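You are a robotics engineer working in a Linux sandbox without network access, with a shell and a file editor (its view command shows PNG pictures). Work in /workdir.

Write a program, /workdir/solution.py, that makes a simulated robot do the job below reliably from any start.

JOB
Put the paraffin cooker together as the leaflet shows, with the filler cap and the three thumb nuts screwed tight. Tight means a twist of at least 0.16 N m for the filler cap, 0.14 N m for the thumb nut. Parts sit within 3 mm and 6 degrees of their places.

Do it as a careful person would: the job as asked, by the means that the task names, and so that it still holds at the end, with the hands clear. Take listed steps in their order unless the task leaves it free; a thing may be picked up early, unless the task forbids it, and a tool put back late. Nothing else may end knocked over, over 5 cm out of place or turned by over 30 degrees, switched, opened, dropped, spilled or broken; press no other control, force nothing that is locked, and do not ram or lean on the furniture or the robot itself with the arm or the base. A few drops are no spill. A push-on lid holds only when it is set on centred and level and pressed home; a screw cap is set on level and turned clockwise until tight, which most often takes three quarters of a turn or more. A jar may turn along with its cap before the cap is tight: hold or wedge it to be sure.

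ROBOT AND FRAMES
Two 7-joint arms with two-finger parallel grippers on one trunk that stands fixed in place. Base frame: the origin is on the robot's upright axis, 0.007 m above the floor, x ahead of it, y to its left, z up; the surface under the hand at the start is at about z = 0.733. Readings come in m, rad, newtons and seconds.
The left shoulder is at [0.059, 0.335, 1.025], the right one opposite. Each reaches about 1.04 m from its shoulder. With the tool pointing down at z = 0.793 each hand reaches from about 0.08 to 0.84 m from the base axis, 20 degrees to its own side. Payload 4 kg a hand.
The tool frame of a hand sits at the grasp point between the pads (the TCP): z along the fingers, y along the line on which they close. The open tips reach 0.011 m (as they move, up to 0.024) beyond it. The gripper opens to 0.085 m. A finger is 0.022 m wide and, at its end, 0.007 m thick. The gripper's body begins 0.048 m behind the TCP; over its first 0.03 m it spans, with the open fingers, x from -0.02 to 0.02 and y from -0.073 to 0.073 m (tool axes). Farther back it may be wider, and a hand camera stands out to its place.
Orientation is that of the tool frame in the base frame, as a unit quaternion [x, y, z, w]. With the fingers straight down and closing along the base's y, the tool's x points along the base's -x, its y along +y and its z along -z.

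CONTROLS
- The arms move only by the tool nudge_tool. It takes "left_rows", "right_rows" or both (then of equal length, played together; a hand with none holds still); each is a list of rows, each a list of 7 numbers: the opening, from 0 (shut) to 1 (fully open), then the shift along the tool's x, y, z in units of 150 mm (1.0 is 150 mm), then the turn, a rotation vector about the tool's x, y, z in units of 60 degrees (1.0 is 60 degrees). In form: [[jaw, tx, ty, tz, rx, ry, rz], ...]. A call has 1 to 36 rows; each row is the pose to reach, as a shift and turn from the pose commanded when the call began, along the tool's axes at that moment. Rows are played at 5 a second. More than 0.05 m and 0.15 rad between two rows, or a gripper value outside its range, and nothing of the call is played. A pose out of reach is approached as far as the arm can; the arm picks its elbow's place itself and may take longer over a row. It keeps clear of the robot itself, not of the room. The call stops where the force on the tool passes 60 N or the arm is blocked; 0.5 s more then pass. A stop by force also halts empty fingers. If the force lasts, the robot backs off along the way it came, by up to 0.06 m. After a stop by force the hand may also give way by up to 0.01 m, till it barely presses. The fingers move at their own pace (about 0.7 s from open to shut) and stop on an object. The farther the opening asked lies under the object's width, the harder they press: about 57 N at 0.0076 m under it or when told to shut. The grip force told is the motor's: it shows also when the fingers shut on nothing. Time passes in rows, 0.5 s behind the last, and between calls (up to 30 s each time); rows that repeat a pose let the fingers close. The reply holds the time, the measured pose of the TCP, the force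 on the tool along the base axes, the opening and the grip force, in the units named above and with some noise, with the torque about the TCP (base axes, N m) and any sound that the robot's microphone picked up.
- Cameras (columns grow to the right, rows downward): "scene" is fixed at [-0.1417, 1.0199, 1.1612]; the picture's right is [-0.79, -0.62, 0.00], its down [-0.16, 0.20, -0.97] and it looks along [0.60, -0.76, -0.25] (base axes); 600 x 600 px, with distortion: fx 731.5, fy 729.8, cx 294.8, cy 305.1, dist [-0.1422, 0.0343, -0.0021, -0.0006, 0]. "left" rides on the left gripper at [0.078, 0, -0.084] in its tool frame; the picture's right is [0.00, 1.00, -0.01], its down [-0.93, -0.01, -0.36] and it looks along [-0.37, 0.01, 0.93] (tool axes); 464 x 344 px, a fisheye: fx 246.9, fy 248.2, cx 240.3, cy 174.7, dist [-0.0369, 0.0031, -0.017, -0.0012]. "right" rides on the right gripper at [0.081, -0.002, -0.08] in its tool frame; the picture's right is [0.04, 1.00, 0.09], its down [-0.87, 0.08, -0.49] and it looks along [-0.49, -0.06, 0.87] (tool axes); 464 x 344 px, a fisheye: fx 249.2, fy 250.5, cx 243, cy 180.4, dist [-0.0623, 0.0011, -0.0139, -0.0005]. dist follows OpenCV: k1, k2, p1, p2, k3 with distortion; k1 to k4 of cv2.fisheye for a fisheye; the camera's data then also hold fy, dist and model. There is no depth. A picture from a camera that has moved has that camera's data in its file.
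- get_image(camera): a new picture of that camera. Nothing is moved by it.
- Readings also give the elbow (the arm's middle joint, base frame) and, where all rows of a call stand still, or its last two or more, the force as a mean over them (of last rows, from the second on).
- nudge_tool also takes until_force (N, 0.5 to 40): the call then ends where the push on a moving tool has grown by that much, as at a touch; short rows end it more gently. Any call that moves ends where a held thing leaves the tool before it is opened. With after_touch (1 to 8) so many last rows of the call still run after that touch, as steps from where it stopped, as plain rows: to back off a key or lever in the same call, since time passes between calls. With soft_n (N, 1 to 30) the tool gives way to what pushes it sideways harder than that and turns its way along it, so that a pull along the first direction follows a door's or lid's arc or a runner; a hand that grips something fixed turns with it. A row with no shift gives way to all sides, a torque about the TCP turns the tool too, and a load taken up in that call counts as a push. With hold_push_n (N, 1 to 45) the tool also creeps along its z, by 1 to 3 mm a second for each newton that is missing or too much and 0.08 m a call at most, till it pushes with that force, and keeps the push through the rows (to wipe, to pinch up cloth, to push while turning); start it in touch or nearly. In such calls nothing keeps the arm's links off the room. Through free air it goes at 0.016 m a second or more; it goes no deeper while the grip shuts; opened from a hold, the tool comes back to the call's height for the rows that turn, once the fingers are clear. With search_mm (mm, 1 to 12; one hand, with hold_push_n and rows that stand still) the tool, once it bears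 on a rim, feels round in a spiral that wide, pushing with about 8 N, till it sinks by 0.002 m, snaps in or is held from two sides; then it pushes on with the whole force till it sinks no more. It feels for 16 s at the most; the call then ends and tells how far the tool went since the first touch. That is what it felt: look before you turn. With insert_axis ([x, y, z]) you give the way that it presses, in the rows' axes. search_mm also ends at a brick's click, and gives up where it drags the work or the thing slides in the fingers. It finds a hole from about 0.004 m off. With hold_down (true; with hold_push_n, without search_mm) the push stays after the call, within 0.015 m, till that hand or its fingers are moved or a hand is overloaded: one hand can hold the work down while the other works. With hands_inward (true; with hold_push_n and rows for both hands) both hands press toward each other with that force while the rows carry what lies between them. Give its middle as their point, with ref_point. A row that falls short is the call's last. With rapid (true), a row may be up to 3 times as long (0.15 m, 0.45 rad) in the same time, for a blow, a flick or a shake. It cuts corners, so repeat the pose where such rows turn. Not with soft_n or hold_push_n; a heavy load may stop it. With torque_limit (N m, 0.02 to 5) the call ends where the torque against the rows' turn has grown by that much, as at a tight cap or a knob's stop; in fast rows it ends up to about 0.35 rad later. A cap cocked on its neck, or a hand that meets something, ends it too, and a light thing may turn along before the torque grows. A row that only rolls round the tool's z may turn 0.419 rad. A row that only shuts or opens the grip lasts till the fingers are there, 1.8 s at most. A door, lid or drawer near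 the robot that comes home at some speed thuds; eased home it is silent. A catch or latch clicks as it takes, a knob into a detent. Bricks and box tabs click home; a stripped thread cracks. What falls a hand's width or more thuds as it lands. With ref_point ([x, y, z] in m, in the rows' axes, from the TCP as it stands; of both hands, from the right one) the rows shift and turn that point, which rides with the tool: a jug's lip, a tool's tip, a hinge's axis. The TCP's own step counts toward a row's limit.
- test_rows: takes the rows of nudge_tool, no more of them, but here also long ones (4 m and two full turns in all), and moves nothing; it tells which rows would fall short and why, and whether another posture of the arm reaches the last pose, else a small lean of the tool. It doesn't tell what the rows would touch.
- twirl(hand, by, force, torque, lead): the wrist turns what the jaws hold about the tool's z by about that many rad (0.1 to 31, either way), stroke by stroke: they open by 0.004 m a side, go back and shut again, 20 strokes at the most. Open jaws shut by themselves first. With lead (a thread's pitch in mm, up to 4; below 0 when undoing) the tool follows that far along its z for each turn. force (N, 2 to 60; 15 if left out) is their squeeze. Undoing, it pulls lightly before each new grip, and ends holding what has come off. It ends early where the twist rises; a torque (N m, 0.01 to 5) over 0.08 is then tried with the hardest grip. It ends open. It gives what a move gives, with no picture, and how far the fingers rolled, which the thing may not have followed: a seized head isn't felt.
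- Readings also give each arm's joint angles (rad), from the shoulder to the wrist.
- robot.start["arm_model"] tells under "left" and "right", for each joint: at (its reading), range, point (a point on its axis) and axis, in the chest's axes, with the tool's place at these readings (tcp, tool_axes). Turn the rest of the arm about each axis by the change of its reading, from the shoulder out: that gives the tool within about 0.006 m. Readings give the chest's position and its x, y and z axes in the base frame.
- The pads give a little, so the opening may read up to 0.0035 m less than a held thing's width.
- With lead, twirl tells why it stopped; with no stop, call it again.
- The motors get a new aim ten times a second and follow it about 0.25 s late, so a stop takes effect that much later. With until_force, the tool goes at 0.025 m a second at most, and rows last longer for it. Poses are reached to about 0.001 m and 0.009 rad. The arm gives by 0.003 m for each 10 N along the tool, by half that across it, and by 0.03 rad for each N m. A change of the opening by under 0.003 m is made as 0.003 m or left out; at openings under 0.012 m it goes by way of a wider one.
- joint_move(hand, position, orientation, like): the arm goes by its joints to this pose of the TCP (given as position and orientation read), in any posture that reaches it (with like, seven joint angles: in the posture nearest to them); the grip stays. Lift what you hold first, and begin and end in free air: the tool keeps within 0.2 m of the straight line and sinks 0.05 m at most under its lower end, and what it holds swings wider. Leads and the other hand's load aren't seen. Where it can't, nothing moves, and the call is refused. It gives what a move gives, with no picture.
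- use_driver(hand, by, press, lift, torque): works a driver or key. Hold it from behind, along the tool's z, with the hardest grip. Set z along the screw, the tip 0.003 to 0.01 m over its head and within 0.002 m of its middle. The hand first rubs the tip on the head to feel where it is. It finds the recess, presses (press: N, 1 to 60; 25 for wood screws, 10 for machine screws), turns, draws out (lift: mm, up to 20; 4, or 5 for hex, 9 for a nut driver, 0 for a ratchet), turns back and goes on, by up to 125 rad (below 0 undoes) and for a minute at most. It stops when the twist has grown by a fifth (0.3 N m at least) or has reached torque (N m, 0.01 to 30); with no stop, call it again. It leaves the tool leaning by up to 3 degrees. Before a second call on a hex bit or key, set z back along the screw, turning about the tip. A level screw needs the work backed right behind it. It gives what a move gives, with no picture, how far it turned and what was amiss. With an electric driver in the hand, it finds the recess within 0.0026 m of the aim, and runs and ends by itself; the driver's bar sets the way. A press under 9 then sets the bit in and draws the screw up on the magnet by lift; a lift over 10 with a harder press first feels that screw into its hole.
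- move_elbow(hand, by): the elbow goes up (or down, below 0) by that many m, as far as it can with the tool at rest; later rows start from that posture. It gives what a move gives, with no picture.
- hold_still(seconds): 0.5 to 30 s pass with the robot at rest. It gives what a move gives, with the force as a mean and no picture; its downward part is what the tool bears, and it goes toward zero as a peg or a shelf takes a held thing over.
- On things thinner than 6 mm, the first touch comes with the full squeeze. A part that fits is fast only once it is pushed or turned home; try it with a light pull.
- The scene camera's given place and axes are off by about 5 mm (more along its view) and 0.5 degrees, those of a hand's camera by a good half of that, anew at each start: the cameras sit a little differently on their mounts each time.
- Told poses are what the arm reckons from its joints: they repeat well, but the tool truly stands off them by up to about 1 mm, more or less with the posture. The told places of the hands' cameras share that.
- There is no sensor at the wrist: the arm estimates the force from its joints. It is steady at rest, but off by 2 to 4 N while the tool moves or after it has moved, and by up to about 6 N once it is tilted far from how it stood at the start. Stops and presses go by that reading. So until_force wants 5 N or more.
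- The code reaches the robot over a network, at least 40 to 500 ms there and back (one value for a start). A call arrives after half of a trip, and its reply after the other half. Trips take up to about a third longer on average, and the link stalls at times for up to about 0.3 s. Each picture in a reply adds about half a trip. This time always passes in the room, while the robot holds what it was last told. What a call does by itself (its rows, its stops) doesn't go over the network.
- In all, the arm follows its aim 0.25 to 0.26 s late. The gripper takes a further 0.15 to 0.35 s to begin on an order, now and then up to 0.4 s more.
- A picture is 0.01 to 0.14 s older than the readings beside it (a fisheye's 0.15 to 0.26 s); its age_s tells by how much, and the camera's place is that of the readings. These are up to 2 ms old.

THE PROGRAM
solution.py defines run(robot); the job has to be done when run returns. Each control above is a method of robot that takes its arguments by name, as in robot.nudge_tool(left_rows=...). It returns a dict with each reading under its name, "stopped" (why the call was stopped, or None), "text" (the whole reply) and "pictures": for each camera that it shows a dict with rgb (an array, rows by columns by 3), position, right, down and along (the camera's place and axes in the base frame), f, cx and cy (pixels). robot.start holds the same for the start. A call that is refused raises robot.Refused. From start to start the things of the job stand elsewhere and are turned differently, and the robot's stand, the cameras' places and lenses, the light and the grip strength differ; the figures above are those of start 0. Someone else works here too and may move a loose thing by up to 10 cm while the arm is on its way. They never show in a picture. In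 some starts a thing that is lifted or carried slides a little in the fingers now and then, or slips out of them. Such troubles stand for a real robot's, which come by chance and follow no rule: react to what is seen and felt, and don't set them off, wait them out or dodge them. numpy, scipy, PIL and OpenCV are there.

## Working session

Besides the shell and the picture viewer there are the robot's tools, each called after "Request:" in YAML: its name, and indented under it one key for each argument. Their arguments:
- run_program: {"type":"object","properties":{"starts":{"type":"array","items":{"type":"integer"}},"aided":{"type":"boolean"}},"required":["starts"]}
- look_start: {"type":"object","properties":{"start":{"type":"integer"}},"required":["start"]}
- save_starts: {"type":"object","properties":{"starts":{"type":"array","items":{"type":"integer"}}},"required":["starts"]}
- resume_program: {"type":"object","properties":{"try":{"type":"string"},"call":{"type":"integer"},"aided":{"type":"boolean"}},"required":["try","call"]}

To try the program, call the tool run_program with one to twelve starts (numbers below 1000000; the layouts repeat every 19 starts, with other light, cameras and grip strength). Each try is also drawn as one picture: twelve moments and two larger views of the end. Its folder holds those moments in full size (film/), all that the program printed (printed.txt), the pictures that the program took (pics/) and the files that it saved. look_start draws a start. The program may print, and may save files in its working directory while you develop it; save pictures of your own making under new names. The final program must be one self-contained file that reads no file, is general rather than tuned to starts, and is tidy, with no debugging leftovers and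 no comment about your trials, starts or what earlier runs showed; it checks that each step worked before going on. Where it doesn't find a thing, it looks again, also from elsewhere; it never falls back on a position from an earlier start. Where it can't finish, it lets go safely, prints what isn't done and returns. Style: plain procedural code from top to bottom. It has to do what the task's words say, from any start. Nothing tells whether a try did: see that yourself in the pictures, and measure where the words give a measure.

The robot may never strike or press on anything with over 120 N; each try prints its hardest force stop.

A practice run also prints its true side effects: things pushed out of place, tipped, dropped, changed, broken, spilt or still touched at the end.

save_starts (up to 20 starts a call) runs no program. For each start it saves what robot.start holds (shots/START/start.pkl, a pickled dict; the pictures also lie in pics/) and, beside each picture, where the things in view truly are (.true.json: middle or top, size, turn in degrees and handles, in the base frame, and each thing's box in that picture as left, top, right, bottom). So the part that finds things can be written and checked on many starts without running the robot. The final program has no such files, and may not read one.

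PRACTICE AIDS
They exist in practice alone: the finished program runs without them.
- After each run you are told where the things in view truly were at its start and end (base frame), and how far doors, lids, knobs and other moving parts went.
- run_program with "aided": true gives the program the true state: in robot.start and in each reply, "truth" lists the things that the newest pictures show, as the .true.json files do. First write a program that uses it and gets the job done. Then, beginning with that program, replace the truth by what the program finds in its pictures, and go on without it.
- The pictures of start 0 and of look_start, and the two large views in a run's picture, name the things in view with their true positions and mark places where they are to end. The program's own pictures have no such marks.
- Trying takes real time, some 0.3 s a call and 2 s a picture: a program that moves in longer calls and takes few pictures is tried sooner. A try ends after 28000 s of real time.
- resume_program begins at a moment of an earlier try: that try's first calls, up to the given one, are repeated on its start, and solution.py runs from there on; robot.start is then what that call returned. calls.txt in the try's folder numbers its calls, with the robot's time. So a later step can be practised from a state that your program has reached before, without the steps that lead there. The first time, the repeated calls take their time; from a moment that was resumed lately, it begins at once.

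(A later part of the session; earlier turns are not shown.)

Request:
run_program:
  starts: [153,154,157,158,159,160,163,164,169,174,175,189]
  aided: false

```text
start 153: the program ran to its end; ended at 2028 s after 1054 calls; force stops 0; side effects: none; picture: runs/028_start153/film.png
truly, at the start (base frame, m): paraffin cooker tank middle [0.543, -0.066, 0.836], turned 163.0 degrees; wick middle [0.306, -0.111, 0.77], turned 169.0 degrees; wick middle [0.38, -0.145, 0.77], turned 2.0 degrees; wick middle [0.544, -0.349, 0.77], turned 155.0 degrees; wick middle [0.298, -0.198, 0.77], turned -21.0 degrees; wick middle [0.459, -0.517, 0.77], turned 67.0 degrees; wick middle [0.505, -0.567, 0.77], turned -135.0 degrees; narrow burner sleeve middle [0.459, -0.298, 0.791], turned -68.0 degrees; wide burner sleeve middle [0.629, -0.561, 0.791], turned -24.0 degrees; cooker chimney middle [0.706, -0.343, 0.792], turned 88.0 degrees; flame spreader middle [0.461, -0.392, 0.762], turned 23.0 degrees; pot stand middle [0.698, 0.188, 0.764], turned 153.0 degrees; spacer middle [0.363, 0.235, 0.806], turned 63.0 degrees; spacer middle [0.362, 0.194, 0.806], turned 125.0 degrees; spacer middle [0.374, 0.149, 0.806], turned -169.0 degrees; filler cap middle [0.643, -0.452, 0.757], turned 58.0 degrees
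truly, at the end (base frame, m): paraffin cooker tank middle [0.535, -0.067, 0.836], turned 156.0 degrees; narrow burner sleeve middle [0.535, -0.067, 0.852], turned -73.0 degrees; wide burner sleeve middle [0.535, -0.068, 0.852], turned 8.0 degrees; cooker chimney middle [0.535, -0.069, 0.853], turned 88.0 degrees; flame spreader middle [0.534, -0.067, 0.898], turned 57.0 degrees; pot stand middle [0.533, -0.07, 0.914], turned 156.0 degrees; spacer middle [0.622, -0.059, 0.855], turned 18.0 degrees; spacer middle [0.498, -0.148, 0.855], turned 82.0 degrees; spacer middle [0.483, 0.004, 0.855], turned -165.0 degrees; filler cap middle [0.57, 0.011, 0.818], turned -55.0 degrees; thumb nut middle [0.622, -0.058, 0.915], turned -39.0 degrees; thumb nut middle [0.483, 0.004, 0.915], turned -114.0 degrees; thumb nut middle [0.499, -0.148, 0.915], turned -174.0 degrees; wick rack middle [0.339, -0.367, 0.762], turned -72.0 degrees

start 154: the program ran to its end; ended at 1748 s after 862 calls; force stops 0; side effects: none; picture: runs/028_start154/film.png
truly, at the start (base frame, m): paraffin cooker tank middle [0.567, -0.024, 0.832], turned -118.0 degrees; wick middle [0.37, -0.136, 0.767], turned 109.0 degrees; wick middle [0.339, -0.359, 0.767], turned 96.0 degrees; wick middle [0.342, -0.272, 0.767], turned -107.0 degrees; wick middle [0.502, -0.163, 0.767], turned 9.0 degrees; wick middle [0.362, -0.193, 0.767], turned -116.0 degrees; wick middle [0.484, -0.283, 0.767], turned -67.0 degrees; narrow burner sleeve middle [0.758, -0.327, 0.788], turned 155.0 degrees; wide burner sleeve middle [0.57, -0.445, 0.788], turned 117.0 degrees; cooker chimney middle [0.774, -0.191, 0.789], turned 64.0 degrees; flame spreader middle [0.651, -0.35, 0.76], turned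 -4.0 degrees; pot stand middle [0.679, 0.405, 0.761], turned -73.0 degrees; spacer middle [0.537, 0.33, 0.803], turned -76.0 degrees; spacer middle [0.542, 0.282, 0.803], turned 82.0 degrees; spacer middle [0.508, 0.264, 0.803], turned -68.0 degrees; filler cap middle [0.387, -0.423, 0.755], turned 20.0 degrees
truly, at the end (base frame, m): paraffin cooker tank middle [0.564, -0.022, 0.832], turned -120.0 degrees; narrow burner sleeve middle [0.564, -0.022, 0.847], turned 175.0 degrees; wide burner sleeve middle [0.563, -0.022, 0.847], turned 168.0 degrees; cooker chimney middle [0.564, -0.021, 0.849], turned 65.0 degrees; flame spreader middle [0.564, -0.022, 0.893], turned 27.0 degrees; pot stand middle [0.566, -0.023, 0.909], turned -119.0 degrees; spacer middle [0.639, -0.065, 0.851], turned -45.0 degrees; spacer middle [0.563, 0.064, 0.851], turned 35.0 degrees; spacer middle [0.489, -0.066, 0.851], turned -78.0 degrees; filler cap middle [0.49, 0.02, 0.815], turned -98.0 degrees; thumb nut middle [0.489, -0.065, 0.91], turned -114.0 degrees; thumb nut middle [0.639, -0.065, 0.91], turned 1.0 degrees; thumb nut middle [0.563, 0.065, 0.91], turned 55.0 degrees

start 157: the program ran to its end; ended at 3806 s after 1713 calls; force stops 0; side effects: none; picture: runs/028_start157/film.png
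truly, at the start (base frame, m): paraffin cooker tank middle [0.669, 0.074, 0.827], turned -94.0 degrees; wick middle [0.818, 0.036, 0.764], turned -28.0 degrees; wick middle [0.623, -0.34, 0.764], turned -70.0 degrees; wick middle [0.579, -0.317, 0.764], turned 59.0 degrees; wick middle [0.695, -0.12, 0.764], turned 76.0 degrees; wick middle [0.469, 0.016, 0.764], turned 170.0 degrees; wick middle [0.471, -0.243, 0.764], turned 11.0 degrees; narrow burner sleeve middle [0.625, -0.066, 0.784], turned -2.0 degrees; wide burner sleeve middle [0.805, -0.099, 0.784], turned 166.0 degrees; cooker chimney middle [0.898, -0.318, 0.786], turned -167.0 degrees; flame spreader middle [0.643, -0.235, 0.756], turned 35.0 degrees; pot stand middle [0.683, 0.306, 0.758], turned 180.0 degrees; spacer middle [0.475, 0.48, 0.799], turned 142.0 degrees; spacer middle [0.486, 0.435, 0.799], turned 17.0 degrees; spacer middle [0.483, 0.376, 0.799], turned 174.0 degrees; filler cap middle [0.617, -0.144, 0.752], turned 61.0 degrees
truly, at the end (base frame, m): paraffin cooker tank middle [0.667, 0.073, 0.827], turned -151.0 degrees; wick middle [0.667, 0.109, 0.825], turned 1.0 degrees; wick middle [0.699, 0.091, 0.825], turned 26.0 degrees; wick middle [0.667, 0.037, 0.825], turned 94.0 degrees; wick middle [0.699, 0.055, 0.825], turned -100.0 degrees; narrow burner sleeve middle [0.667, 0.074, 0.842], turned 57.0 degrees; wide burner sleeve middle [0.667, 0.073, 0.842], turned 156.0 degrees; cooker chimney middle [0.667, 0.074, 0.844], turned -158.0 degrees; flame spreader middle [0.667, 0.073, 0.887], turned 4.0 degrees; pot stand middle [0.665, 0.073, 0.903], turned 89.0 degrees; spacer middle [0.71, 0.146, 0.846], turned -139.0 degrees; spacer middle [0.708, -0.001, 0.846], turned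 -101.0 degrees; spacer middle [0.582, 0.075, 0.846], turned 165.0 degrees; filler cap middle [0.627, 0.146, 0.81], turned 166.0 degrees; thumb nut middle [0.708, -0.001, 0.903], turned 10.0 degrees; thumb nut middle [0.711, 0.146, 0.903], turned 127.0 degrees
Trouble: no chimney is to be seen.
Trouble: no chimney is to be seen.

start 158: the program ran to its end; ended at 1979 s after 1002 calls; force stops 0; side effects: none; picture: runs/028_start158/film.png
truly, at the start (base frame, m): paraffin cooker tank middle [0.663, -0.069, 0.829], turned 83.0 degrees; wick middle [0.518, -0.481, 0.762], turned 177.0 degrees; wick middle [0.42, -0.097, 0.762], turned -98.0 degrees; wick middle [0.505, -0.377, 0.762], turned -3.0 degrees; wick middle [0.747, -0.222, 0.762], turned -79.0 degrees; wick middle [0.529, -0.171, 0.762], turned -23.0 degrees; wick middle [0.362, -0.291, 0.762], turned 46.0 degrees; narrow burner sleeve middle [0.521, 0.057, 0.784], turned -53.0 degrees; wide burner sleeve middle [0.597, -0.502, 0.784], turned -31.0 degrees; cooker chimney middle [0.684, -0.314, 0.785], turned -19.0 degrees; flame spreader middle [0.545, -0.286, 0.754], turned -19.0 degrees; pot stand middle [0.708, 0.171, 0.756], turned 91.0 degrees; spacer middle [0.582, 0.392, 0.799], turned -132.0 degrees; spacer middle [0.547, 0.347, 0.799], turned -125.0 degrees; spacer middle [0.542, 0.288, 0.799], turned -136.0 degrees; filler cap middle [0.355, -0.337, 0.749], turned -111.0 degrees
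truly, at the end (base frame, m): paraffin cooker tank middle [0.662, -0.068, 0.829], turned 81.0 degrees; narrow burner sleeve middle [0.662, -0.069, 0.845], turned -72.0 degrees; wide burner sleeve middle [0.662, -0.069, 0.845], turned 28.0 degrees; cooker chimney middle [0.662, -0.069, 0.847], turned -40.0 degrees; flame spreader middle [0.662, -0.068, 0.893], turned -9.0 degrees; pot stand middle [0.659, -0.068, 0.909], turned 81.0 degrees; spacer middle [0.573, -0.055, 0.849], turned 168.0 degrees; spacer middle [0.693, -0.152, 0.849], turned -160.0 degrees; spacer middle [0.719, 0.001, 0.849], turned -151.0 degrees; filler cap middle [0.748, -0.082, 0.811], turned 97.0 degrees; thumb nut middle [0.573, -0.054, 0.91], turned -62.0 degrees; thumb nut middle [0.718, 0.001, 0.91], turned 77.0 degrees; thumb nut middle [0.694, -0.152, 0.91], turned -132.0 degrees
Trouble: the chimney slipped out of the fingers.

start 159: the program ran to its end; ended at 2224 s after 986 calls; force stops 0; side effects: none; picture: runs/028_start159/film.png
truly, at the start (base frame, m): paraffin cooker tank middle [0.711, -0.044, 0.818], turned -106.0 degrees; wick middle [0.557, -0.359, 0.755], turned -70.0 degrees; wick middle [0.58, -0.192, 0.755], turned 179.0 degrees; wick middle [0.553, -0.003, 0.755], turned 69.0 degrees; wick middle [0.712, -0.416, 0.755], turned 153.0 degrees; wick middle [0.452, -0.511, 0.755], turned -141.0 degrees; wick middle [0.543, -0.178, 0.755], turned 129.0 degrees; narrow burner sleeve middle [0.48, -0.074, 0.775], turned -132.0 degrees; wide burner sleeve middle [0.811, -0.464, 0.775], turned 65.0 degrees; cooker chimney middle [0.795, -0.247, 0.777], turned 168.0 degrees; flame spreader middle [0.672, -0.206, 0.748], turned -59.0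 degrees; pot stand middle [0.775, 0.199, 0.749], turned -31.0 degrees; spacer middle [0.569, 0.272, 0.79], turned 0.0 degrees; spacer middle [0.565, 0.228, 0.79], turned 158.0 degrees; spacer middle [0.542, 0.199, 0.79], turned 136.0 degrees; filler cap middle [0.628, -0.271, 0.743], turned 177.0 degrees
truly, at the end (base frame, m): paraffin cooker tank middle [0.714, -0.036, 0.818], turned 70.0 degrees; narrow burner sleeve middle [0.714, -0.037, 0.833], turned 8.0 degrees; wide burner sleeve middle [0.714, -0.036, 0.833], turned -5.0 degrees; cooker chimney middle [0.714, -0.037, 0.835], turned -1.0 degrees; flame spreader middle [0.714, -0.037, 0.878], turned 113.0 degrees; pot stand middle [0.715, -0.039, 0.893], turned -170.0 degrees; spacer middle [0.635, -0.008, 0.836], turned -130.0 degrees; spacer middle [0.73, -0.119, 0.836], turned 55.0 degrees; spacer middle [0.779, 0.018, 0.836], turned -52.0 degrees; filler cap middle [0.792, -0.064, 0.801], turned 133.0 degrees; thumb nut middle [0.729, -0.119, 0.894], turned 180.0 degrees; thumb nut middle [0.779, 0.018, 0.894], turned 118.0 degrees; thumb nut middle [0.635, -0.008, 0.894], turned -123.0 degrees

start 160: the program ran to its end; ended at 1746 s after 922 calls; force stops 0; side effects: none; picture: runs/028_start160/film.png
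truly, at the start (base frame, m): paraffin cooker tank middle [0.616, -0.162, 0.835], turned -86.0 degrees; wick middle [0.477, -0.295, 0.768], turned -172.0 degrees; wick middle [0.455, -0.154, 0.768], turned 177.0 degrees; wick middle [0.534, -0.49, 0.768], turned -86.0 degrees; wick middle [0.383, -0.596, 0.768], turned 127.0 degrees; wick middle [0.414, -0.566, 0.768], turned -131.0 degrees; wick middle [0.382, -0.234, 0.768], turned 146.0 degrees; narrow burner sleeve middle [0.789, -0.266, 0.789], turned 177.0 degrees; wide burner sleeve middle [0.639, -0.54, 0.789], turned -75.0 degrees; cooker chimney middle [0.604, -0.367, 0.791], turned 94.0 degrees; flame spreader middle [0.477, -0.434, 0.76], turned -116.0 degrees; pot stand middle [0.731, 0.175, 0.762], turned 86.0 degrees; spacer middle [0.533, 0.237, 0.805], turned 64.0 degrees; spacer middle [0.54, 0.189, 0.805], turned 0.0 degrees; spacer middle [0.518, 0.16, 0.805], turned -162.0 degrees; filler cap middle [0.501, 0.036, 0.767], turned 170.0 degrees
truly, at the end (base frame, m): paraffin cooker tank middle [0.613, -0.162, 0.835], turned -86.0 degrees; wick middle [0.611, -0.124, 0.832], turned -149.0 degrees; wick middle [0.581, -0.184, 0.832], turned -159.0 degrees; wick middle [0.616, -0.201, 0.832], turned -83.0 degrees; wick middle [0.648, -0.179, 0.832], turned -115.0 degrees; wick middle [0.578, -0.145, 0.832], turned -140.0 degrees; narrow burner sleeve middle [0.613, -0.163, 0.851], turned -168.0 degrees; wide burner sleeve middle [0.612, -0.162, 0.851], turned -60.0 degrees; cooker chimney middle [0.614, -0.161, 0.852], turned 89.0 degrees; flame spreader middle [0.612, -0.163, 0.898], turned -91.0 degrees; pot stand middle [0.611, -0.164, 0.914], turned 154.0 degrees; spacer middle [0.563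, -0.088, 0.854], turned 36.0 degrees; spacer middle [0.702, -0.156, 0.854], turned -67.0 degrees; spacer middle [0.574, -0.242, 0.854], turned -168.0 degrees; filler cap middle [0.526, -0.169, 0.817], turned -78.0 degrees; thumb nut middle [0.575, -0.242, 0.915], turned 146.0 degrees

start 163: the program ran to its end; ended at 1931 s after 882 calls; force stops 0; side effects: none; picture: runs/028_start163/film.png
truly, at the start (base frame, m): paraffin cooker tank middle [0.575, 0.194, 0.825], turned 24.0 degrees; wick middle [0.445, 0.013, 0.758], turned -140.0 degrees; wick middle [0.513, 0.01, 0.758], turned -101.0 degrees; wick middle [0.493, 0.044, 0.758], turned -158.0 degrees; wick middle [0.401, -0.238, 0.744], turned -171.0 degrees; wick middle [0.459, -0.059, 0.758], turned 134.0 degrees; wick middle [0.61, -0.259, 0.758], turned 94.0 degrees; narrow burner sleeve middle [0.64, -0.033, 0.779], turned 46.0 degrees; wide burner sleeve middle [0.765, 0.056, 0.779], turned 76.0 degrees; cooker chimney middle [0.7, -0.132, 0.781], turned -72.0 degrees; flame spreader middle [0.385, 0.189, 0.75], turned -177.0 degrees; pot stand middle [0.553, 0.497, 0.752], turned -103.0 degrees; spacer middle [0.302, 0.527, 0.795], turned 30.0 degrees; spacer middle [0.317, 0.478, 0.795], turned 157.0 degrees; spacer middle [0.327, 0.445, 0.795], turned 136.0 degrees; filler cap middle [0.716, -0.266, 0.745], turned 170.0 degrees
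truly, at the end (base frame, m): paraffin cooker tank middle [0.563, 0.191, 0.825], turned 14.0 degrees; wick middle [0.536, 0.219, 0.823], turned -175.0 degrees; narrow burner sleeve middle [0.562, 0.192, 0.841], turned 71.0 degrees; wide burner sleeve middle [0.563, 0.191, 0.841], turned 89.0 degrees; cooker chimney middle [0.562, 0.193, 0.842], turned -77.0 degrees; flame spreader middle [0.563, 0.191, 0.888], turned -163.0 degrees; pot stand middle [0.566, 0.19, 0.904], turned -106.0 degrees; spacer middle [0.649, 0.167, 0.844], turned -87.0 degrees; spacer middle [0.542, 0.278, 0.844], turned 21.0 degrees; spacer middle [0.499, 0.13, 0.844], turned 126.0 degrees; filler cap middle [0.584, 0.107, 0.807], turned 39.0 degrees; thumb nut middle [0.499, 0.129, 0.905], turned -90.0 degrees; thumb nut middle [0.649, 0.167, 0.905], turned -124.0 degrees; thumb nut middle [0.541, 0.278, 0.905], turned 111.0 degrees; peg board middle [0.337, 0.439, 0.754], turned -71.0 degrees

start 164: the program ran to its end; ended at 2339 s after 1121 calls; force stops 0; side effects: none; picture: runs/028_start164/film.png
truly, at the start (base frame, m): paraffin cooker tank middle [0.557, 0.156, 0.831], turned -72.0 degrees; wick middle [0.438, 0.097, 0.766], turned -121.0 degrees; wick middle [0.63, -0.185, 0.766], turned -106.0 degrees; wick middle [0.749, 0.095, 0.766], turned 152.0 degrees; wick middle [0.66, -0.222, 0.766], turned -170.0 degrees; wick middle [0.435, 0.04, 0.766], turned 115.0 degrees; wick middle [0.573, -0.177, 0.766], turned 66.0 degrees; narrow burner sleeve middle [0.556, 0.001, 0.786], turned -40.0 degrees; wide burner sleeve middle [0.927, -0.19, 0.786], turned 71.0 degrees; cooker chimney middle [0.73, -0.03, 0.788], turned -85.0 degrees; flame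 spreader middle [0.795, -0.121, 0.758], turned -177.0 degrees; pot stand middle [0.57, 0.465, 0.759], turned -149.0 degrees; spacer middle [0.348, 0.51, 0.801], turned -96.0 degrees; spacer middle [0.376, 0.463, 0.801], turned 14.0 degrees; spacer middle [0.398, 0.407, 0.801], turned 118.0 degrees; filler cap middle [0.451, -0.202, 0.753], turned 28.0 degrees
truly, at the end (base frame, m): paraffin cooker tank middle [0.556, 0.157, 0.831], turned -73.0 degrees; wick middle [0.546, 0.193, 0.829], turned 1.0 degrees; wick middle [0.568, 0.121, 0.829], turned -113.0 degrees; wick middle [0.531, 0.13, 0.829], turned 132.0 degrees; wick middle [0.519, 0.165, 0.829], turned 103.0 degrees; narrow burner sleeve middle [0.556, 0.157, 0.847], turned -43.0 degrees; wide burner sleeve middle [0.556, 0.158, 0.847], turned 36.0 degrees; cooker chimney middle [0.556, 0.156, 0.848], turned -99.0 degrees; flame spreader middle [0.557, 0.157, 0.893], turned -141.0 degrees; pot stand middle [0.557, 0.155, 0.909], turned 167.0 degrees; spacer middle [0.493, 0.217, 0.85], turned -168.0 degrees; spacer middle [0.64, 0.182, 0.85], turned 21.0 degrees; spacer middle [0.537, 0.072, 0.85], turned 14.0 degrees; filler cap middle [0.475, 0.132, 0.814], turned -168.0 degrees; thumb nut middle [0.64, 0.182, 0.91], turned 111.0 degrees; thumb nut middle [0.536, 0.072, 0.91], turned 8.0 degrees
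Trouble: the spreader is no longer where it was.

start 169: the program ran to its end; ended at 2151 s after 876 calls; force stops 0; side effects: none; picture: runs/028_start169/film.png
truly, at the start (base frame, m): paraffin cooker tank middle [0.572, 0.072, 0.836], turned 22.0 degrees; wick middle [0.564, -0.23, 0.769], turned -125.0 degrees; wick middle [0.539, -0.158, 0.769], turned -112.0 degrees; wick middle [0.605, -0.259, 0.769], turned 158.0 degrees; wick middle [0.421, 0.156, 0.769], turned 56.0 degrees; wick middle [0.41, -0.158, 0.776], turned 97.0 degrees; wick middle [0.524, -0.32, 0.769], turned -130.0 degrees; narrow burner sleeve middle [0.596, -0.147, 0.79], turned 82.0 degrees; wide burner sleeve middle [0.671, -0.291, 0.79], turned -82.0 degrees; cooker chimney middle [0.74, -0.119, 0.792], turned -114.0 degrees; flame spreader middle [0.688, -0.463, 0.761], turned 8.0 degrees; pot stand middle [0.55, 0.333, 0.762], turned -84.0 degrees; spacer middle [0.387, 0.454, 0.806], turned 19.0 degrees; spacer middle [0.383, 0.412, 0.806], turned -62.0 degrees; spacer middle [0.397, 0.376, 0.806], turned -133.0 degrees; filler cap middle [0.486, -0.1, 0.756], turned 30.0 degrees
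truly, at the end (base frame, m): paraffin cooker tank middle [0.564, 0.075, 0.836], turned 18.0 degrees; narrow burner sleeve middle [0.563, 0.075, 0.852], turned 101.0 degrees; wide burner sleeve middle [0.563, 0.075, 0.852], turned -85.0 degrees; cooker chimney middle [0.564, 0.074, 0.854], turned -97.0 degrees; flame spreader middle [0.563, 0.075, 0.899], turned 56.0 degrees; pot stand middle [0.567, 0.074, 0.916], turned -103.0 degrees; spacer middle [0.652, 0.055, 0.855], turned -57.0 degrees; spacer middle [0.503, 0.009, 0.855], turned -65.0 degrees; spacer middle [0.537, 0.16, 0.855], turned -124.0 degrees; filler cap middle [0.59, -0.009, 0.818], turned -83.0 degrees; thumb nut middle [0.537, 0.161, 0.917], turned 143.0 degrees; thumb nut middle [0.651, 0.056, 0.917], turned 47.0 degrees; thumb nut middle [0.503, 0.009, 0.917], turned -108.0 degrees; peg board middle [0.389, 0.37, 0.765], turned -91.0 degrees

start 174: the program ran to its end; ended at 2149 s after 1071 calls; force stops 0; side effects: none; picture: runs/028_start174/film.png
truly, at the start (base frame, m): paraffin cooker tank middle [0.681, -0.063, 0.828], turned -110.0 degrees; wick middle [0.429, -0.576, 0.765], turned 4.0 degrees; wick middle [0.522, -0.352, 0.765], turned 16.0 degrees; wick middle [0.523, -0.079, 0.765], turned 57.0 degrees; wick middle [0.476, -0.16, 0.765], turned 65.0 degrees; wick middle [0.557, -0.245, 0.765], turned -58.0 degrees; wick middle [0.416, -0.342, 0.765], turned 138.0 degrees; narrow burner sleeve middle [0.623, -0.267, 0.785], turned -167.0 degrees; wide burner sleeve middle [0.829, -0.336, 0.785], turned 123.0 degrees; cooker chimney middle [0.616, -0.522, 0.787], turned 108.0 degrees; flame spreader middle [0.51, -0.544, 0.758], turned -122.0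 degrees; pot stand middle [0.8, 0.247, 0.759], turned -17.0 degrees; spacer middle [0.556, 0.287, 0.8], turned -123.0 degrees; spacer middle [0.536, 0.267, 0.8], turned 152.0 degrees; spacer middle [0.547, 0.236, 0.8], turned -23.0 degrees; filler cap middle [0.582, -0.349, 0.753], turned 157.0 degrees
truly, at the end (base frame, m): paraffin cooker tank middle [0.688, -0.061, 0.828], turned 25.0 degrees; narrow burner sleeve middle [0.688, -0.06, 0.843], turned -154.0 degrees; wide burner sleeve middle [0.688, -0.06, 0.843], turned -102.0 degrees; cooker chimney middle [0.688, -0.061, 0.845], turned -168.0 degrees; flame spreader middle [0.687, -0.06, 0.888], turned 3.0 degrees; pot stand middle [0.687, -0.058, 0.903], turned 25.0 degrees; spacer middle [0.639, -0.13, 0.847], turned -48.0 degrees; spacer middle [0.652, 0.017, 0.847], turned -144.0 degrees; spacer middle [0.772, -0.068, 0.847], turned 65.0 degrees; filler cap middle [0.723, -0.136, 0.811], turned 147.0 degrees; thumb nut middle [0.639, -0.13, 0.904], turned 49.0 degrees; thumb nut middle [0.652, 0.016, 0.904], turned 75.0 degrees; thumb nut middle [0.772, -0.068, 0.904], turned -93.0 degrees
Trouble: the wick slipped out of the fingers.
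Trouble: the narrow sleeve is no longer where it was.

start 175: the program ran to its end; ended at 3792 s after 1760 calls; force stops 0; side effects: none; picture: runs/028_start175/film.png
truly, at the start (base frame, m): paraffin cooker tank middle [0.708, 0.06, 0.817], turned -89.0 degrees; wick middle [0.704, -0.244, 0.752], turned 96.0 degrees; wick middle [0.65, -0.21, 0.752], turned 118.0 degrees; wick middle [0.488, 0.129, 0.752], turned -73.0 degrees; wick middle [0.687, -0.067, 0.752], turned 72.0 degrees; wick middle [0.631, -0.119, 0.752], turned -18.0 degrees; wick middle [0.634, -0.274, 0.752], turned 98.0 degrees; narrow burner sleeve middle [0.537, 0.029, 0.773], turned 96.0 degrees; wide burner sleeve middle [0.818, -0.163, 0.773], turned 127.0 degrees; cooker chimney middle [0.826, -0.392, 0.774], turned -137.0 degrees; flame spreader middle [0.703, -0.356, 0.744], turned -143.0 degrees; pot stand middle [0.648, 0.466, 0.746], turned -156.0 degrees; spacer middle [0.5, 0.408, 0.788], turned -129.0 degrees; spacer middle [0.5, 0.371, 0.788], turned -33.0 degrees; spacer middle [0.509, 0.316, 0.788], turned -118.0 degrees; filler cap middle [0.684, -0.162, 0.739], turned -59.0 degrees
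truly, at the end (base frame, m): paraffin cooker tank middle [0.703, 0.064, 0.817], turned -35.0 degrees; wick middle [0.737, 0.08, 0.815], turned 72.0 degrees; wick middle [0.734, 0.042, 0.815], turned 144.0 degrees; wick middle [0.7, 0.026, 0.815], turned 7.0 degrees; wick middle [0.673, 0.085, 0.815], turned 84.0 degrees; narrow burner sleeve middle [0.704, 0.064, 0.833], turned 81.0 degrees; wide burner sleeve middle [0.703, 0.065, 0.833], turned 121.0 degrees; cooker chimney middle [0.704, 0.063, 0.835], turned -93.0 degrees; flame spreader middle [0.704, 0.064, 0.879], turned -168.0 degrees; pot stand middle [0.701, 0.064, 0.895], turned 85.0 degrees; spacer middle [0.616, 0.072, 0.836], turned -132.0 degrees; spacer middle [0.753, 0.135, 0.836], turned -88.0 degrees; spacer middle [0.74, -0.016, 0.836], turned 126.0 degrees; filler cap middle [0.654, -0.006, 0.8], turned -140.0 degrees; thumb nut middle [0.616, 0.071, 0.896], turned -38.0 degrees; thumb nut middle [0.754, 0.135, 0.896], turned 147.0 degrees
Trouble: the spacer does not sit in its place.
Trouble: the hand has no room to put the spacer down.

start 189: the program ran to its end; ended at 1795 s after 890 calls; force stops 0; side effects: none; picture: runs/028_start189/film.png
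truly, at the start (base frame, m): paraffin cooker tank middle [0.465, 0.171, 0.826], turned 109.0 degrees; wick middle [0.299, 0.367, 0.763], turned 110.0 degrees; wick middle [0.541, -0.289, 0.763], turned -54.0 degrees; wick middle [0.639, -0.081, 0.763], turned 7.0 degrees; wick middle [0.545, -0.165, 0.763], turned 26.0 degrees; wick middle [0.74, -0.15, 0.763], turned 8.0 degrees; wick middle [0.601, -0.194, 0.763], turned 66.0 degrees; narrow burner sleeve middle [0.484, 0.02, 0.783], turned -88.0 degrees; wide burner sleeve middle [0.767, -0.061, 0.783], turned -158.0 degrees; cooker chimney middle [0.73, 0.119, 0.784], turned -76.0 degrees; flame spreader middle [0.563, -0.001, 0.755], turned 43.0 degrees; pot stand middle [0.495, 0.551, 0.757], turned 15.0 degrees; spacer middle [0.317, 0.529, 0.797], turned -125.0 degrees; spacer middle [0.315, 0.493, 0.797], turned 129.0 degrees; spacer middle [0.332, 0.466, 0.797], turned -101.0 degrees; filler cap middle [0.654, -0.155, 0.751], turned 169.0 degrees
truly, at the end (base frame, m): paraffin cooker tank middle [0.464, 0.175, 0.826], turned 107.0 degrees; narrow burner sleeve middle [0.464, 0.175, 0.841], turned -71.0 degrees; wide burner sleeve middle [0.465, 0.175, 0.841], turned -142.0 degrees; cooker chimney middle [0.464, 0.176, 0.842], turned -28.0 degrees; flame spreader middle [0.464, 0.175, 0.885], turned 40.0 degrees; pot stand middle [0.465, 0.178, 0.9], turned -13.0 degrees; spacer middle [0.483, 0.257, 0.844], turned -148.0 degrees; spacer middle [0.525, 0.117, 0.844], turned 59.0 degrees; spacer middle [0.384, 0.15, 0.844], turned -54.0 degrees; filler cap middle [0.543, 0.198, 0.809], turned 11.0 degrees; thumb nut middle [0.483, 0.257, 0.901], turned -83.0 degrees; thumb nut middle [0.384,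 0.151, 0.901], turned 39.0 degrees; thumb nut middle [0.525, 0.117, 0.901], turned -163.0 degrees; peg board middle [0.344, 0.425, 0.759], turned -73.0 degrees
```

```bash
cd /workdir; md5sum solution.py; wc -l solution.py; ls runs | grep '^028'; ls runs/028_start175 runs/028_start175/film; for d in runs/028_start*; do echo "== $d"; cat $d/printed.txt | head -20; done
```

```text
fc48743155eb5a65e01840e950e24de4  solution.py
1851 solution.py
028_start153
028_start154
028_start157
028_start158
028_start159
028_start160
028_start163
028_start164
028_start169
028_start174
028_start175
028_start189
runs/028_start175:
calls.txt
film
film.png
pics
printed.txt
solution.py

runs/028_start175/film:
00_0s.png
01_54s.png
02_191s.png
03_307s.png
04_591s.png
05_902s.png
06_1284s.png
07_1588s.png
08_2182s.png
09_2744s.png
10_3568s.png
11_3792s.png
== runs/028_start153
== runs/028_start154
== runs/028_start157
Trouble: no chimney is to be seen.
Trouble: no chimney is to be seen.
== runs/028_start158
Trouble: the chimney slipped out of the fingers.
== runs/028_start159
== runs/028_start160
== runs/028_start163
== runs/028_start164
Trouble: the spreader is no longer where it was.
== runs/028_start169
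== runs/028_start174
Trouble: the wick slipped out of the fingers.
Trouble: the narrow sleeve is no longer where it was.
== runs/028_start175
Trouble: the spacer does not sit in its place.
Trouble: the hand has no room to put the spacer down.
== runs/028_start189
```

```bash
cd /workdir; grep -n -i -E "open\(|imwrite|pickle|truth|debug|\.save\(|start [0-9]|trial" solution.py | head -20; python -m pyflakes solution.py 2>&1 | head; sed -n 1,60p solution.py
```

```text
python3.13: No module named pyflakes
"""Puts the paraffin cooker together: cap, wicks, sleeves, chimney, spreader, spacers, stand, nuts."""
from types import SimpleNamespace

import cv2
import numpy as np
from scipy.spatial import KDTree
from scipy.spatial.transform import Rotation

HANDS = ("left", "right")
SIDE = {"left": 1.0, "right": -1.0}
OTHER = {"left": "right", "right": "left"}
UP = np.array([0.0, 0.0, 1.0])
FINGERS_DOWN = np.diag([1.0, -1.0, -1.0])
FULL_OPENING = 0.085
UPPER_ARM, FOREARM, WRIST_TO_TCP = 0.421, 0.314, 0.31
WRIST_REACH, WRIST_BEND, WRIST_ROLL = (0.27, 0.715), (0.3, 1.95), 2.4


class Trouble(Exception):
    """A step did not go as it should."""


# ---------------------------------------------------------------- geometry

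def norm(v):
    return float(np.linalg.norm(v))


def wrap(angle):
    return (angle + np.pi) % (2 * np.pi) - np.pi


def heading(angle):
    return np.array([np.cos(angle), np.sin(angle), 0.0])


def bearing(v):
    return float(np.arctan2(v[1], v[0]))


def turn(vector):
    return Rotation.from_rotvec(vector).as_matrix()


def frame(position=(0, 0, 0), rotation=np.eye(3)):
    pose = np.eye(4)
    pose[:3, :3], pose[:3, 3] = rotation, position
    return pose


def inverse(pose):
    return frame(-pose[:3, :3].T @ pose[:3, 3], pose[:3, :3].T)


def apply(pose, points):
    return np.asarray(points) @ pose[:3, :3].T + pose[:3, 3]


def shifted(pose, by):
    return frame(pose[:3, 3] + by, pose[:3, :3])
```

View /workdir/runs/028_start175/film.png

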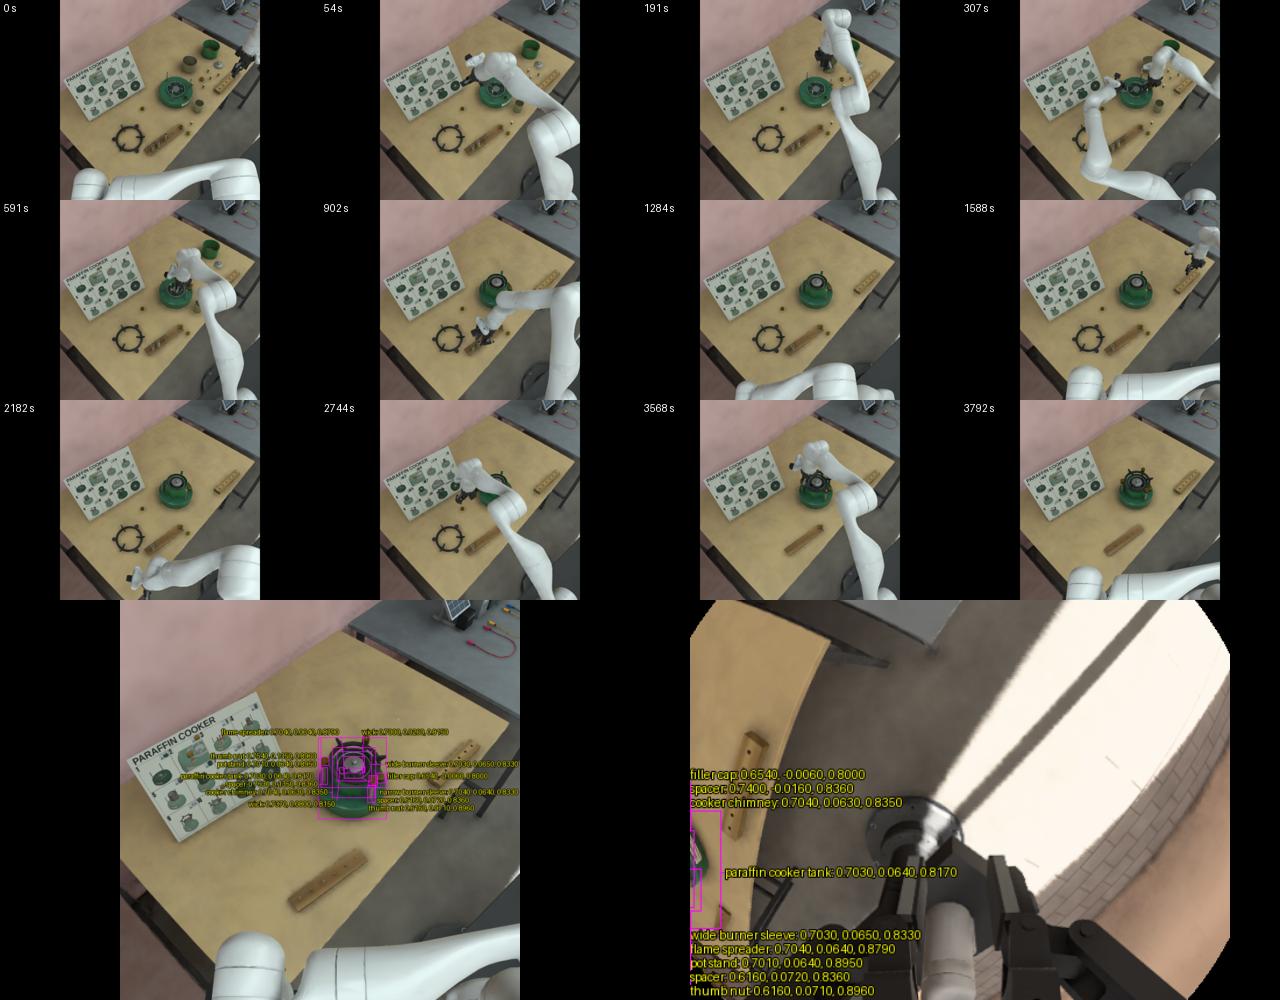

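View /workdir/runs/028_start157/film.png

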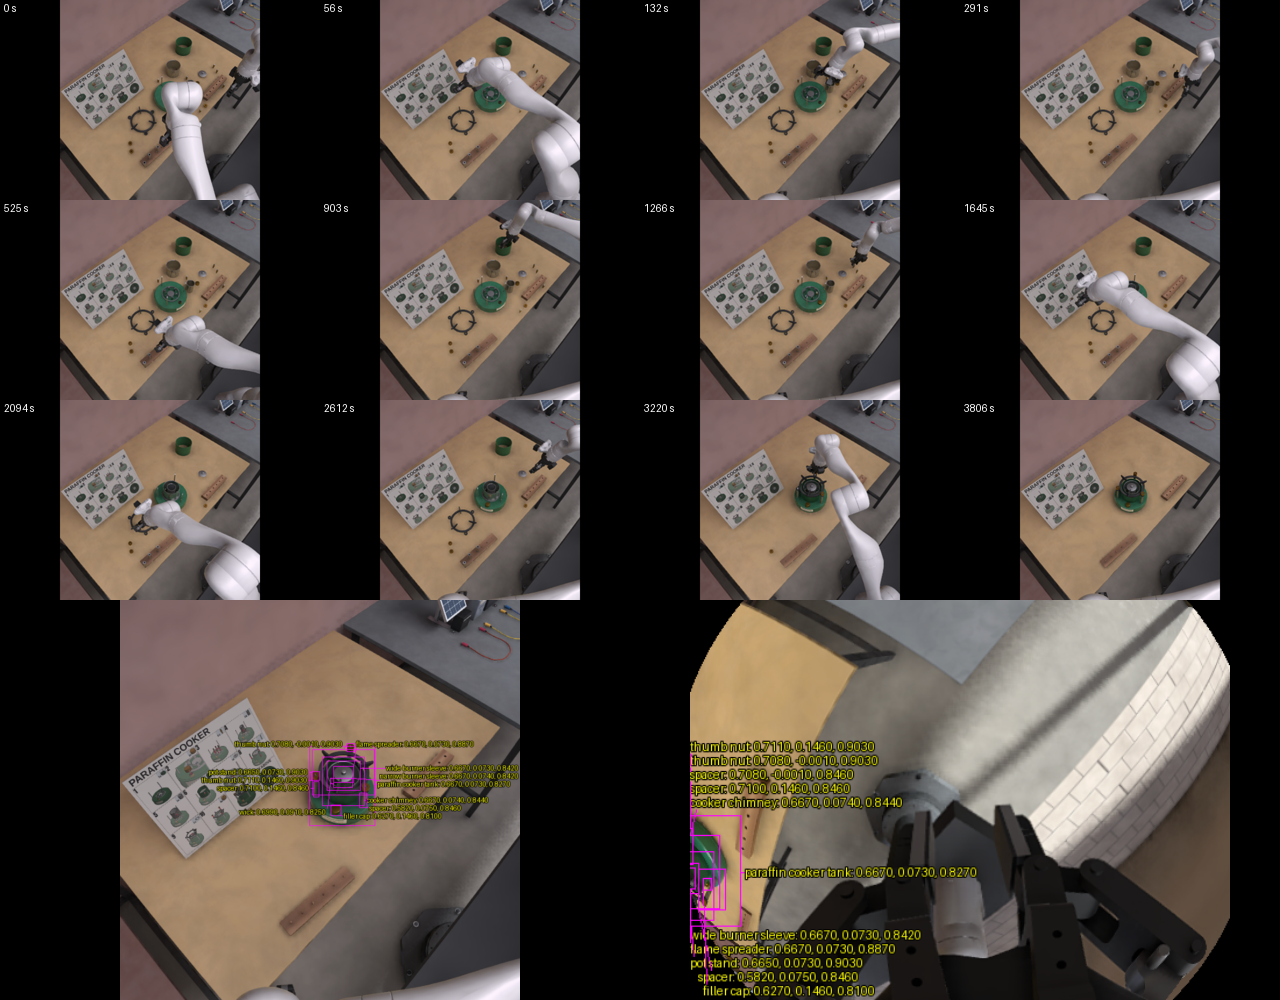

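View /workdir/runs/028_start174/film.png

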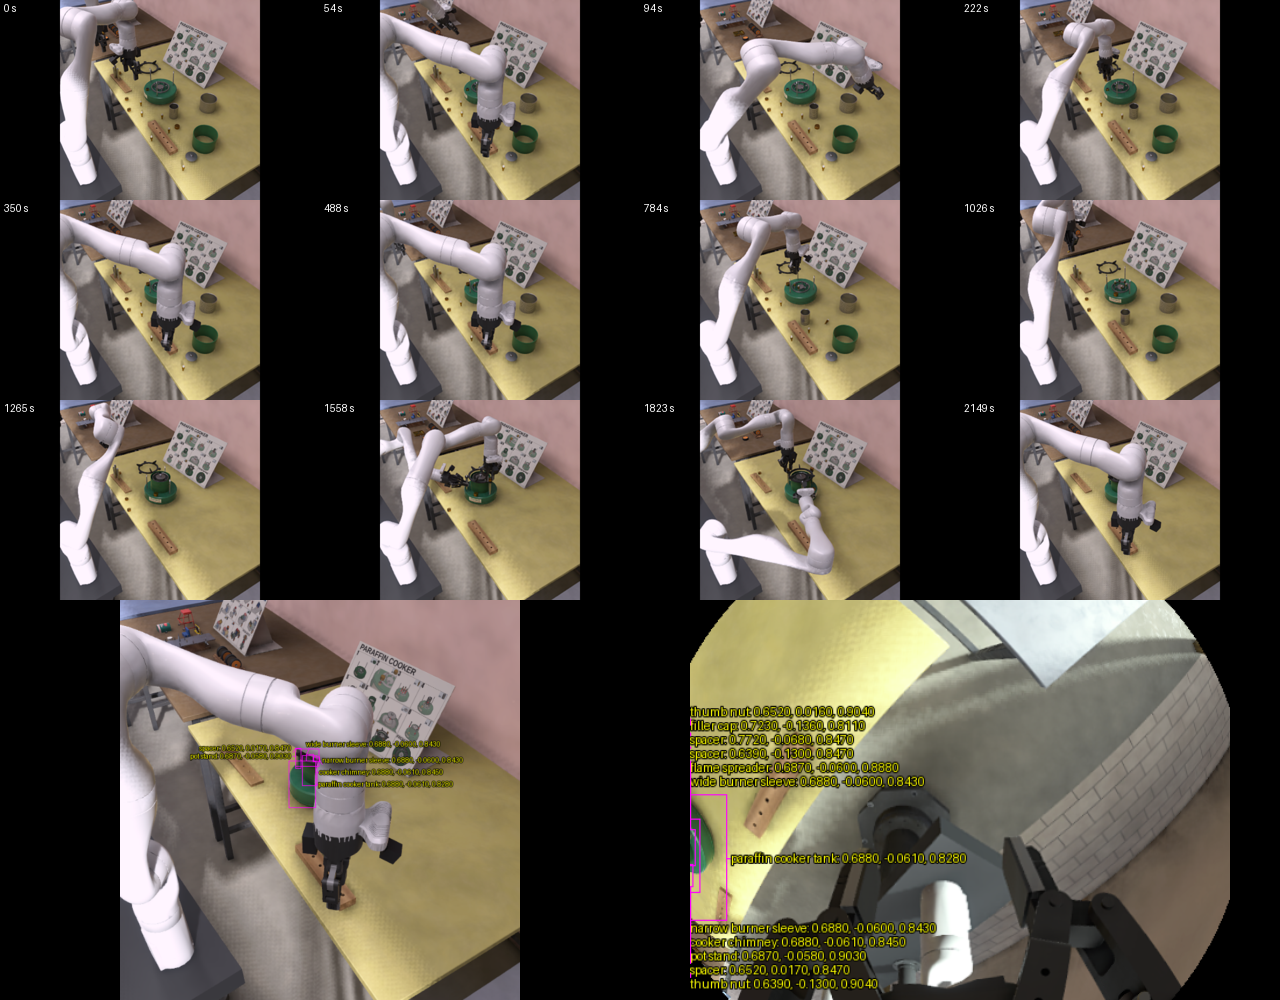

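View /workdir/runs/028_start158/film.png

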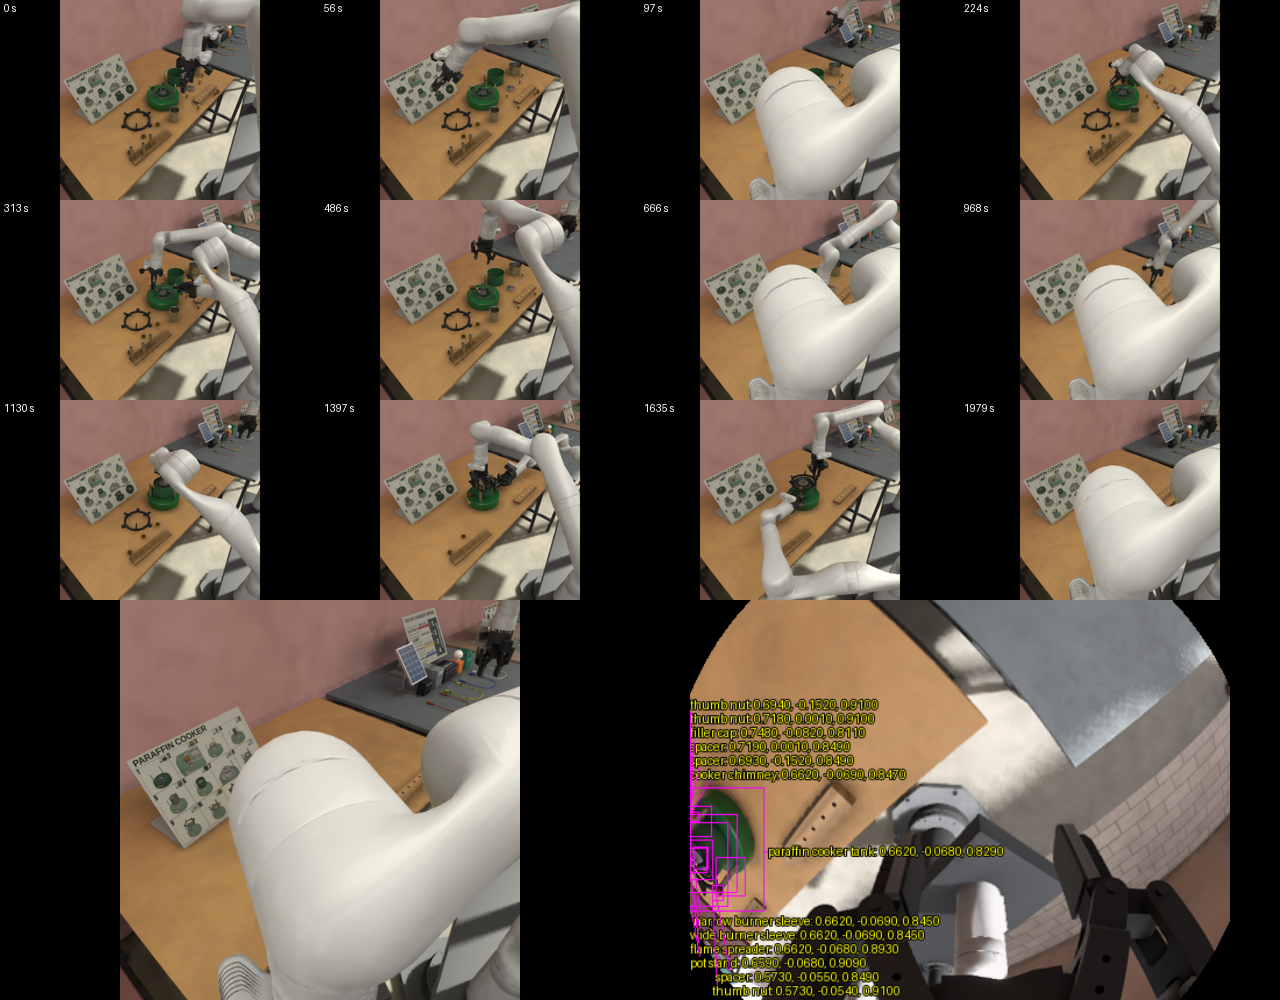

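```bash
cd /workdir; head -5 runs/028_start175/calls.txt | cut -c1-220; for d in runs/028_start*; do echo "$d calls=$(wc -l < $d/calls.txt) thud=$(grep -ci thud $d/calls.txt) crack=$(grep -ci crack $d/calls.txt) last: $(tail -1 $d/calls.txt | cut -c1-80)"; cmp $d/solution.py solution.py; done; ls runs/028_start175/pics | wc -l; ls runs/028_start175/pics | grep png | sed -n '1p;$p'; grep -n "does not sit in its place\|no room to put" solution.py
```

```text
1 7.8 s joint_move
2 9.1 s nudge_tool
3 16.4 s joint_move
4 19.3 s nudge_tool
5 19.4 s get_image
runs/028_start153 calls=1054 thud=0 crack=0 last: 1054 2027.9 s joint_move
runs/028_start154 calls=862 thud=0 crack=0 last: 862 1747.5 s joint_move
runs/028_start157 calls=1713 thud=0 crack=0 last: 1713 3806.3 s joint_move
runs/028_start158 calls=1002 thud=0 crack=0 last: 1002 1979.0 s joint_move
runs/028_start159 calls=986 thud=0 crack=0 last: 986 2223.8 s joint_move
runs/028_start160 calls=922 thud=0 crack=0 last: 922 1746.5 s joint_move
runs/028_start163 calls=882 thud=0 crack=0 last: 882 1930.8 s joint_move
runs/028_start164 calls=1121 thud=0 crack=0 last: 1121 2338.7 s joint_move
runs/028_start169 calls=876 thud=0 crack=0 last: 876 2151.2 s joint_move
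runs/028_start174 calls=1071 thud=0 crack=0 last: 1071 2148.9 s joint_move
runs/028_start175 calls=1760 thud=0 crack=0 last: 1760 3792.0 s joint_move
runs/028_start189 calls=890 thud=0 crack=0 last: 890 1795.0 s joint_move
1134
000_left.png
998_right.png
1536:        raise Trouble(f"the hand has no room to put the {part.kind} down")
1804:            raise Trouble(f"the {step.kind} does not sit in its place")
```

```bash
cd /workdir; python - <<'E'
from PIL import Image
import glob
ims=[]
for d in sorted(glob.glob('runs/028_start*')):
    im=Image.open(d+'/film.png').convert('RGB')
    ims.append(im.crop((120,600,520,1000)))
W=Image.new('RGB',(1600,1200))
for i,im in enumerate(ims): W.paste(im,((i%4)*400,(i//4)*400))
W.save('/tmp/ends028.png')
E
```

```text
(no output)
```

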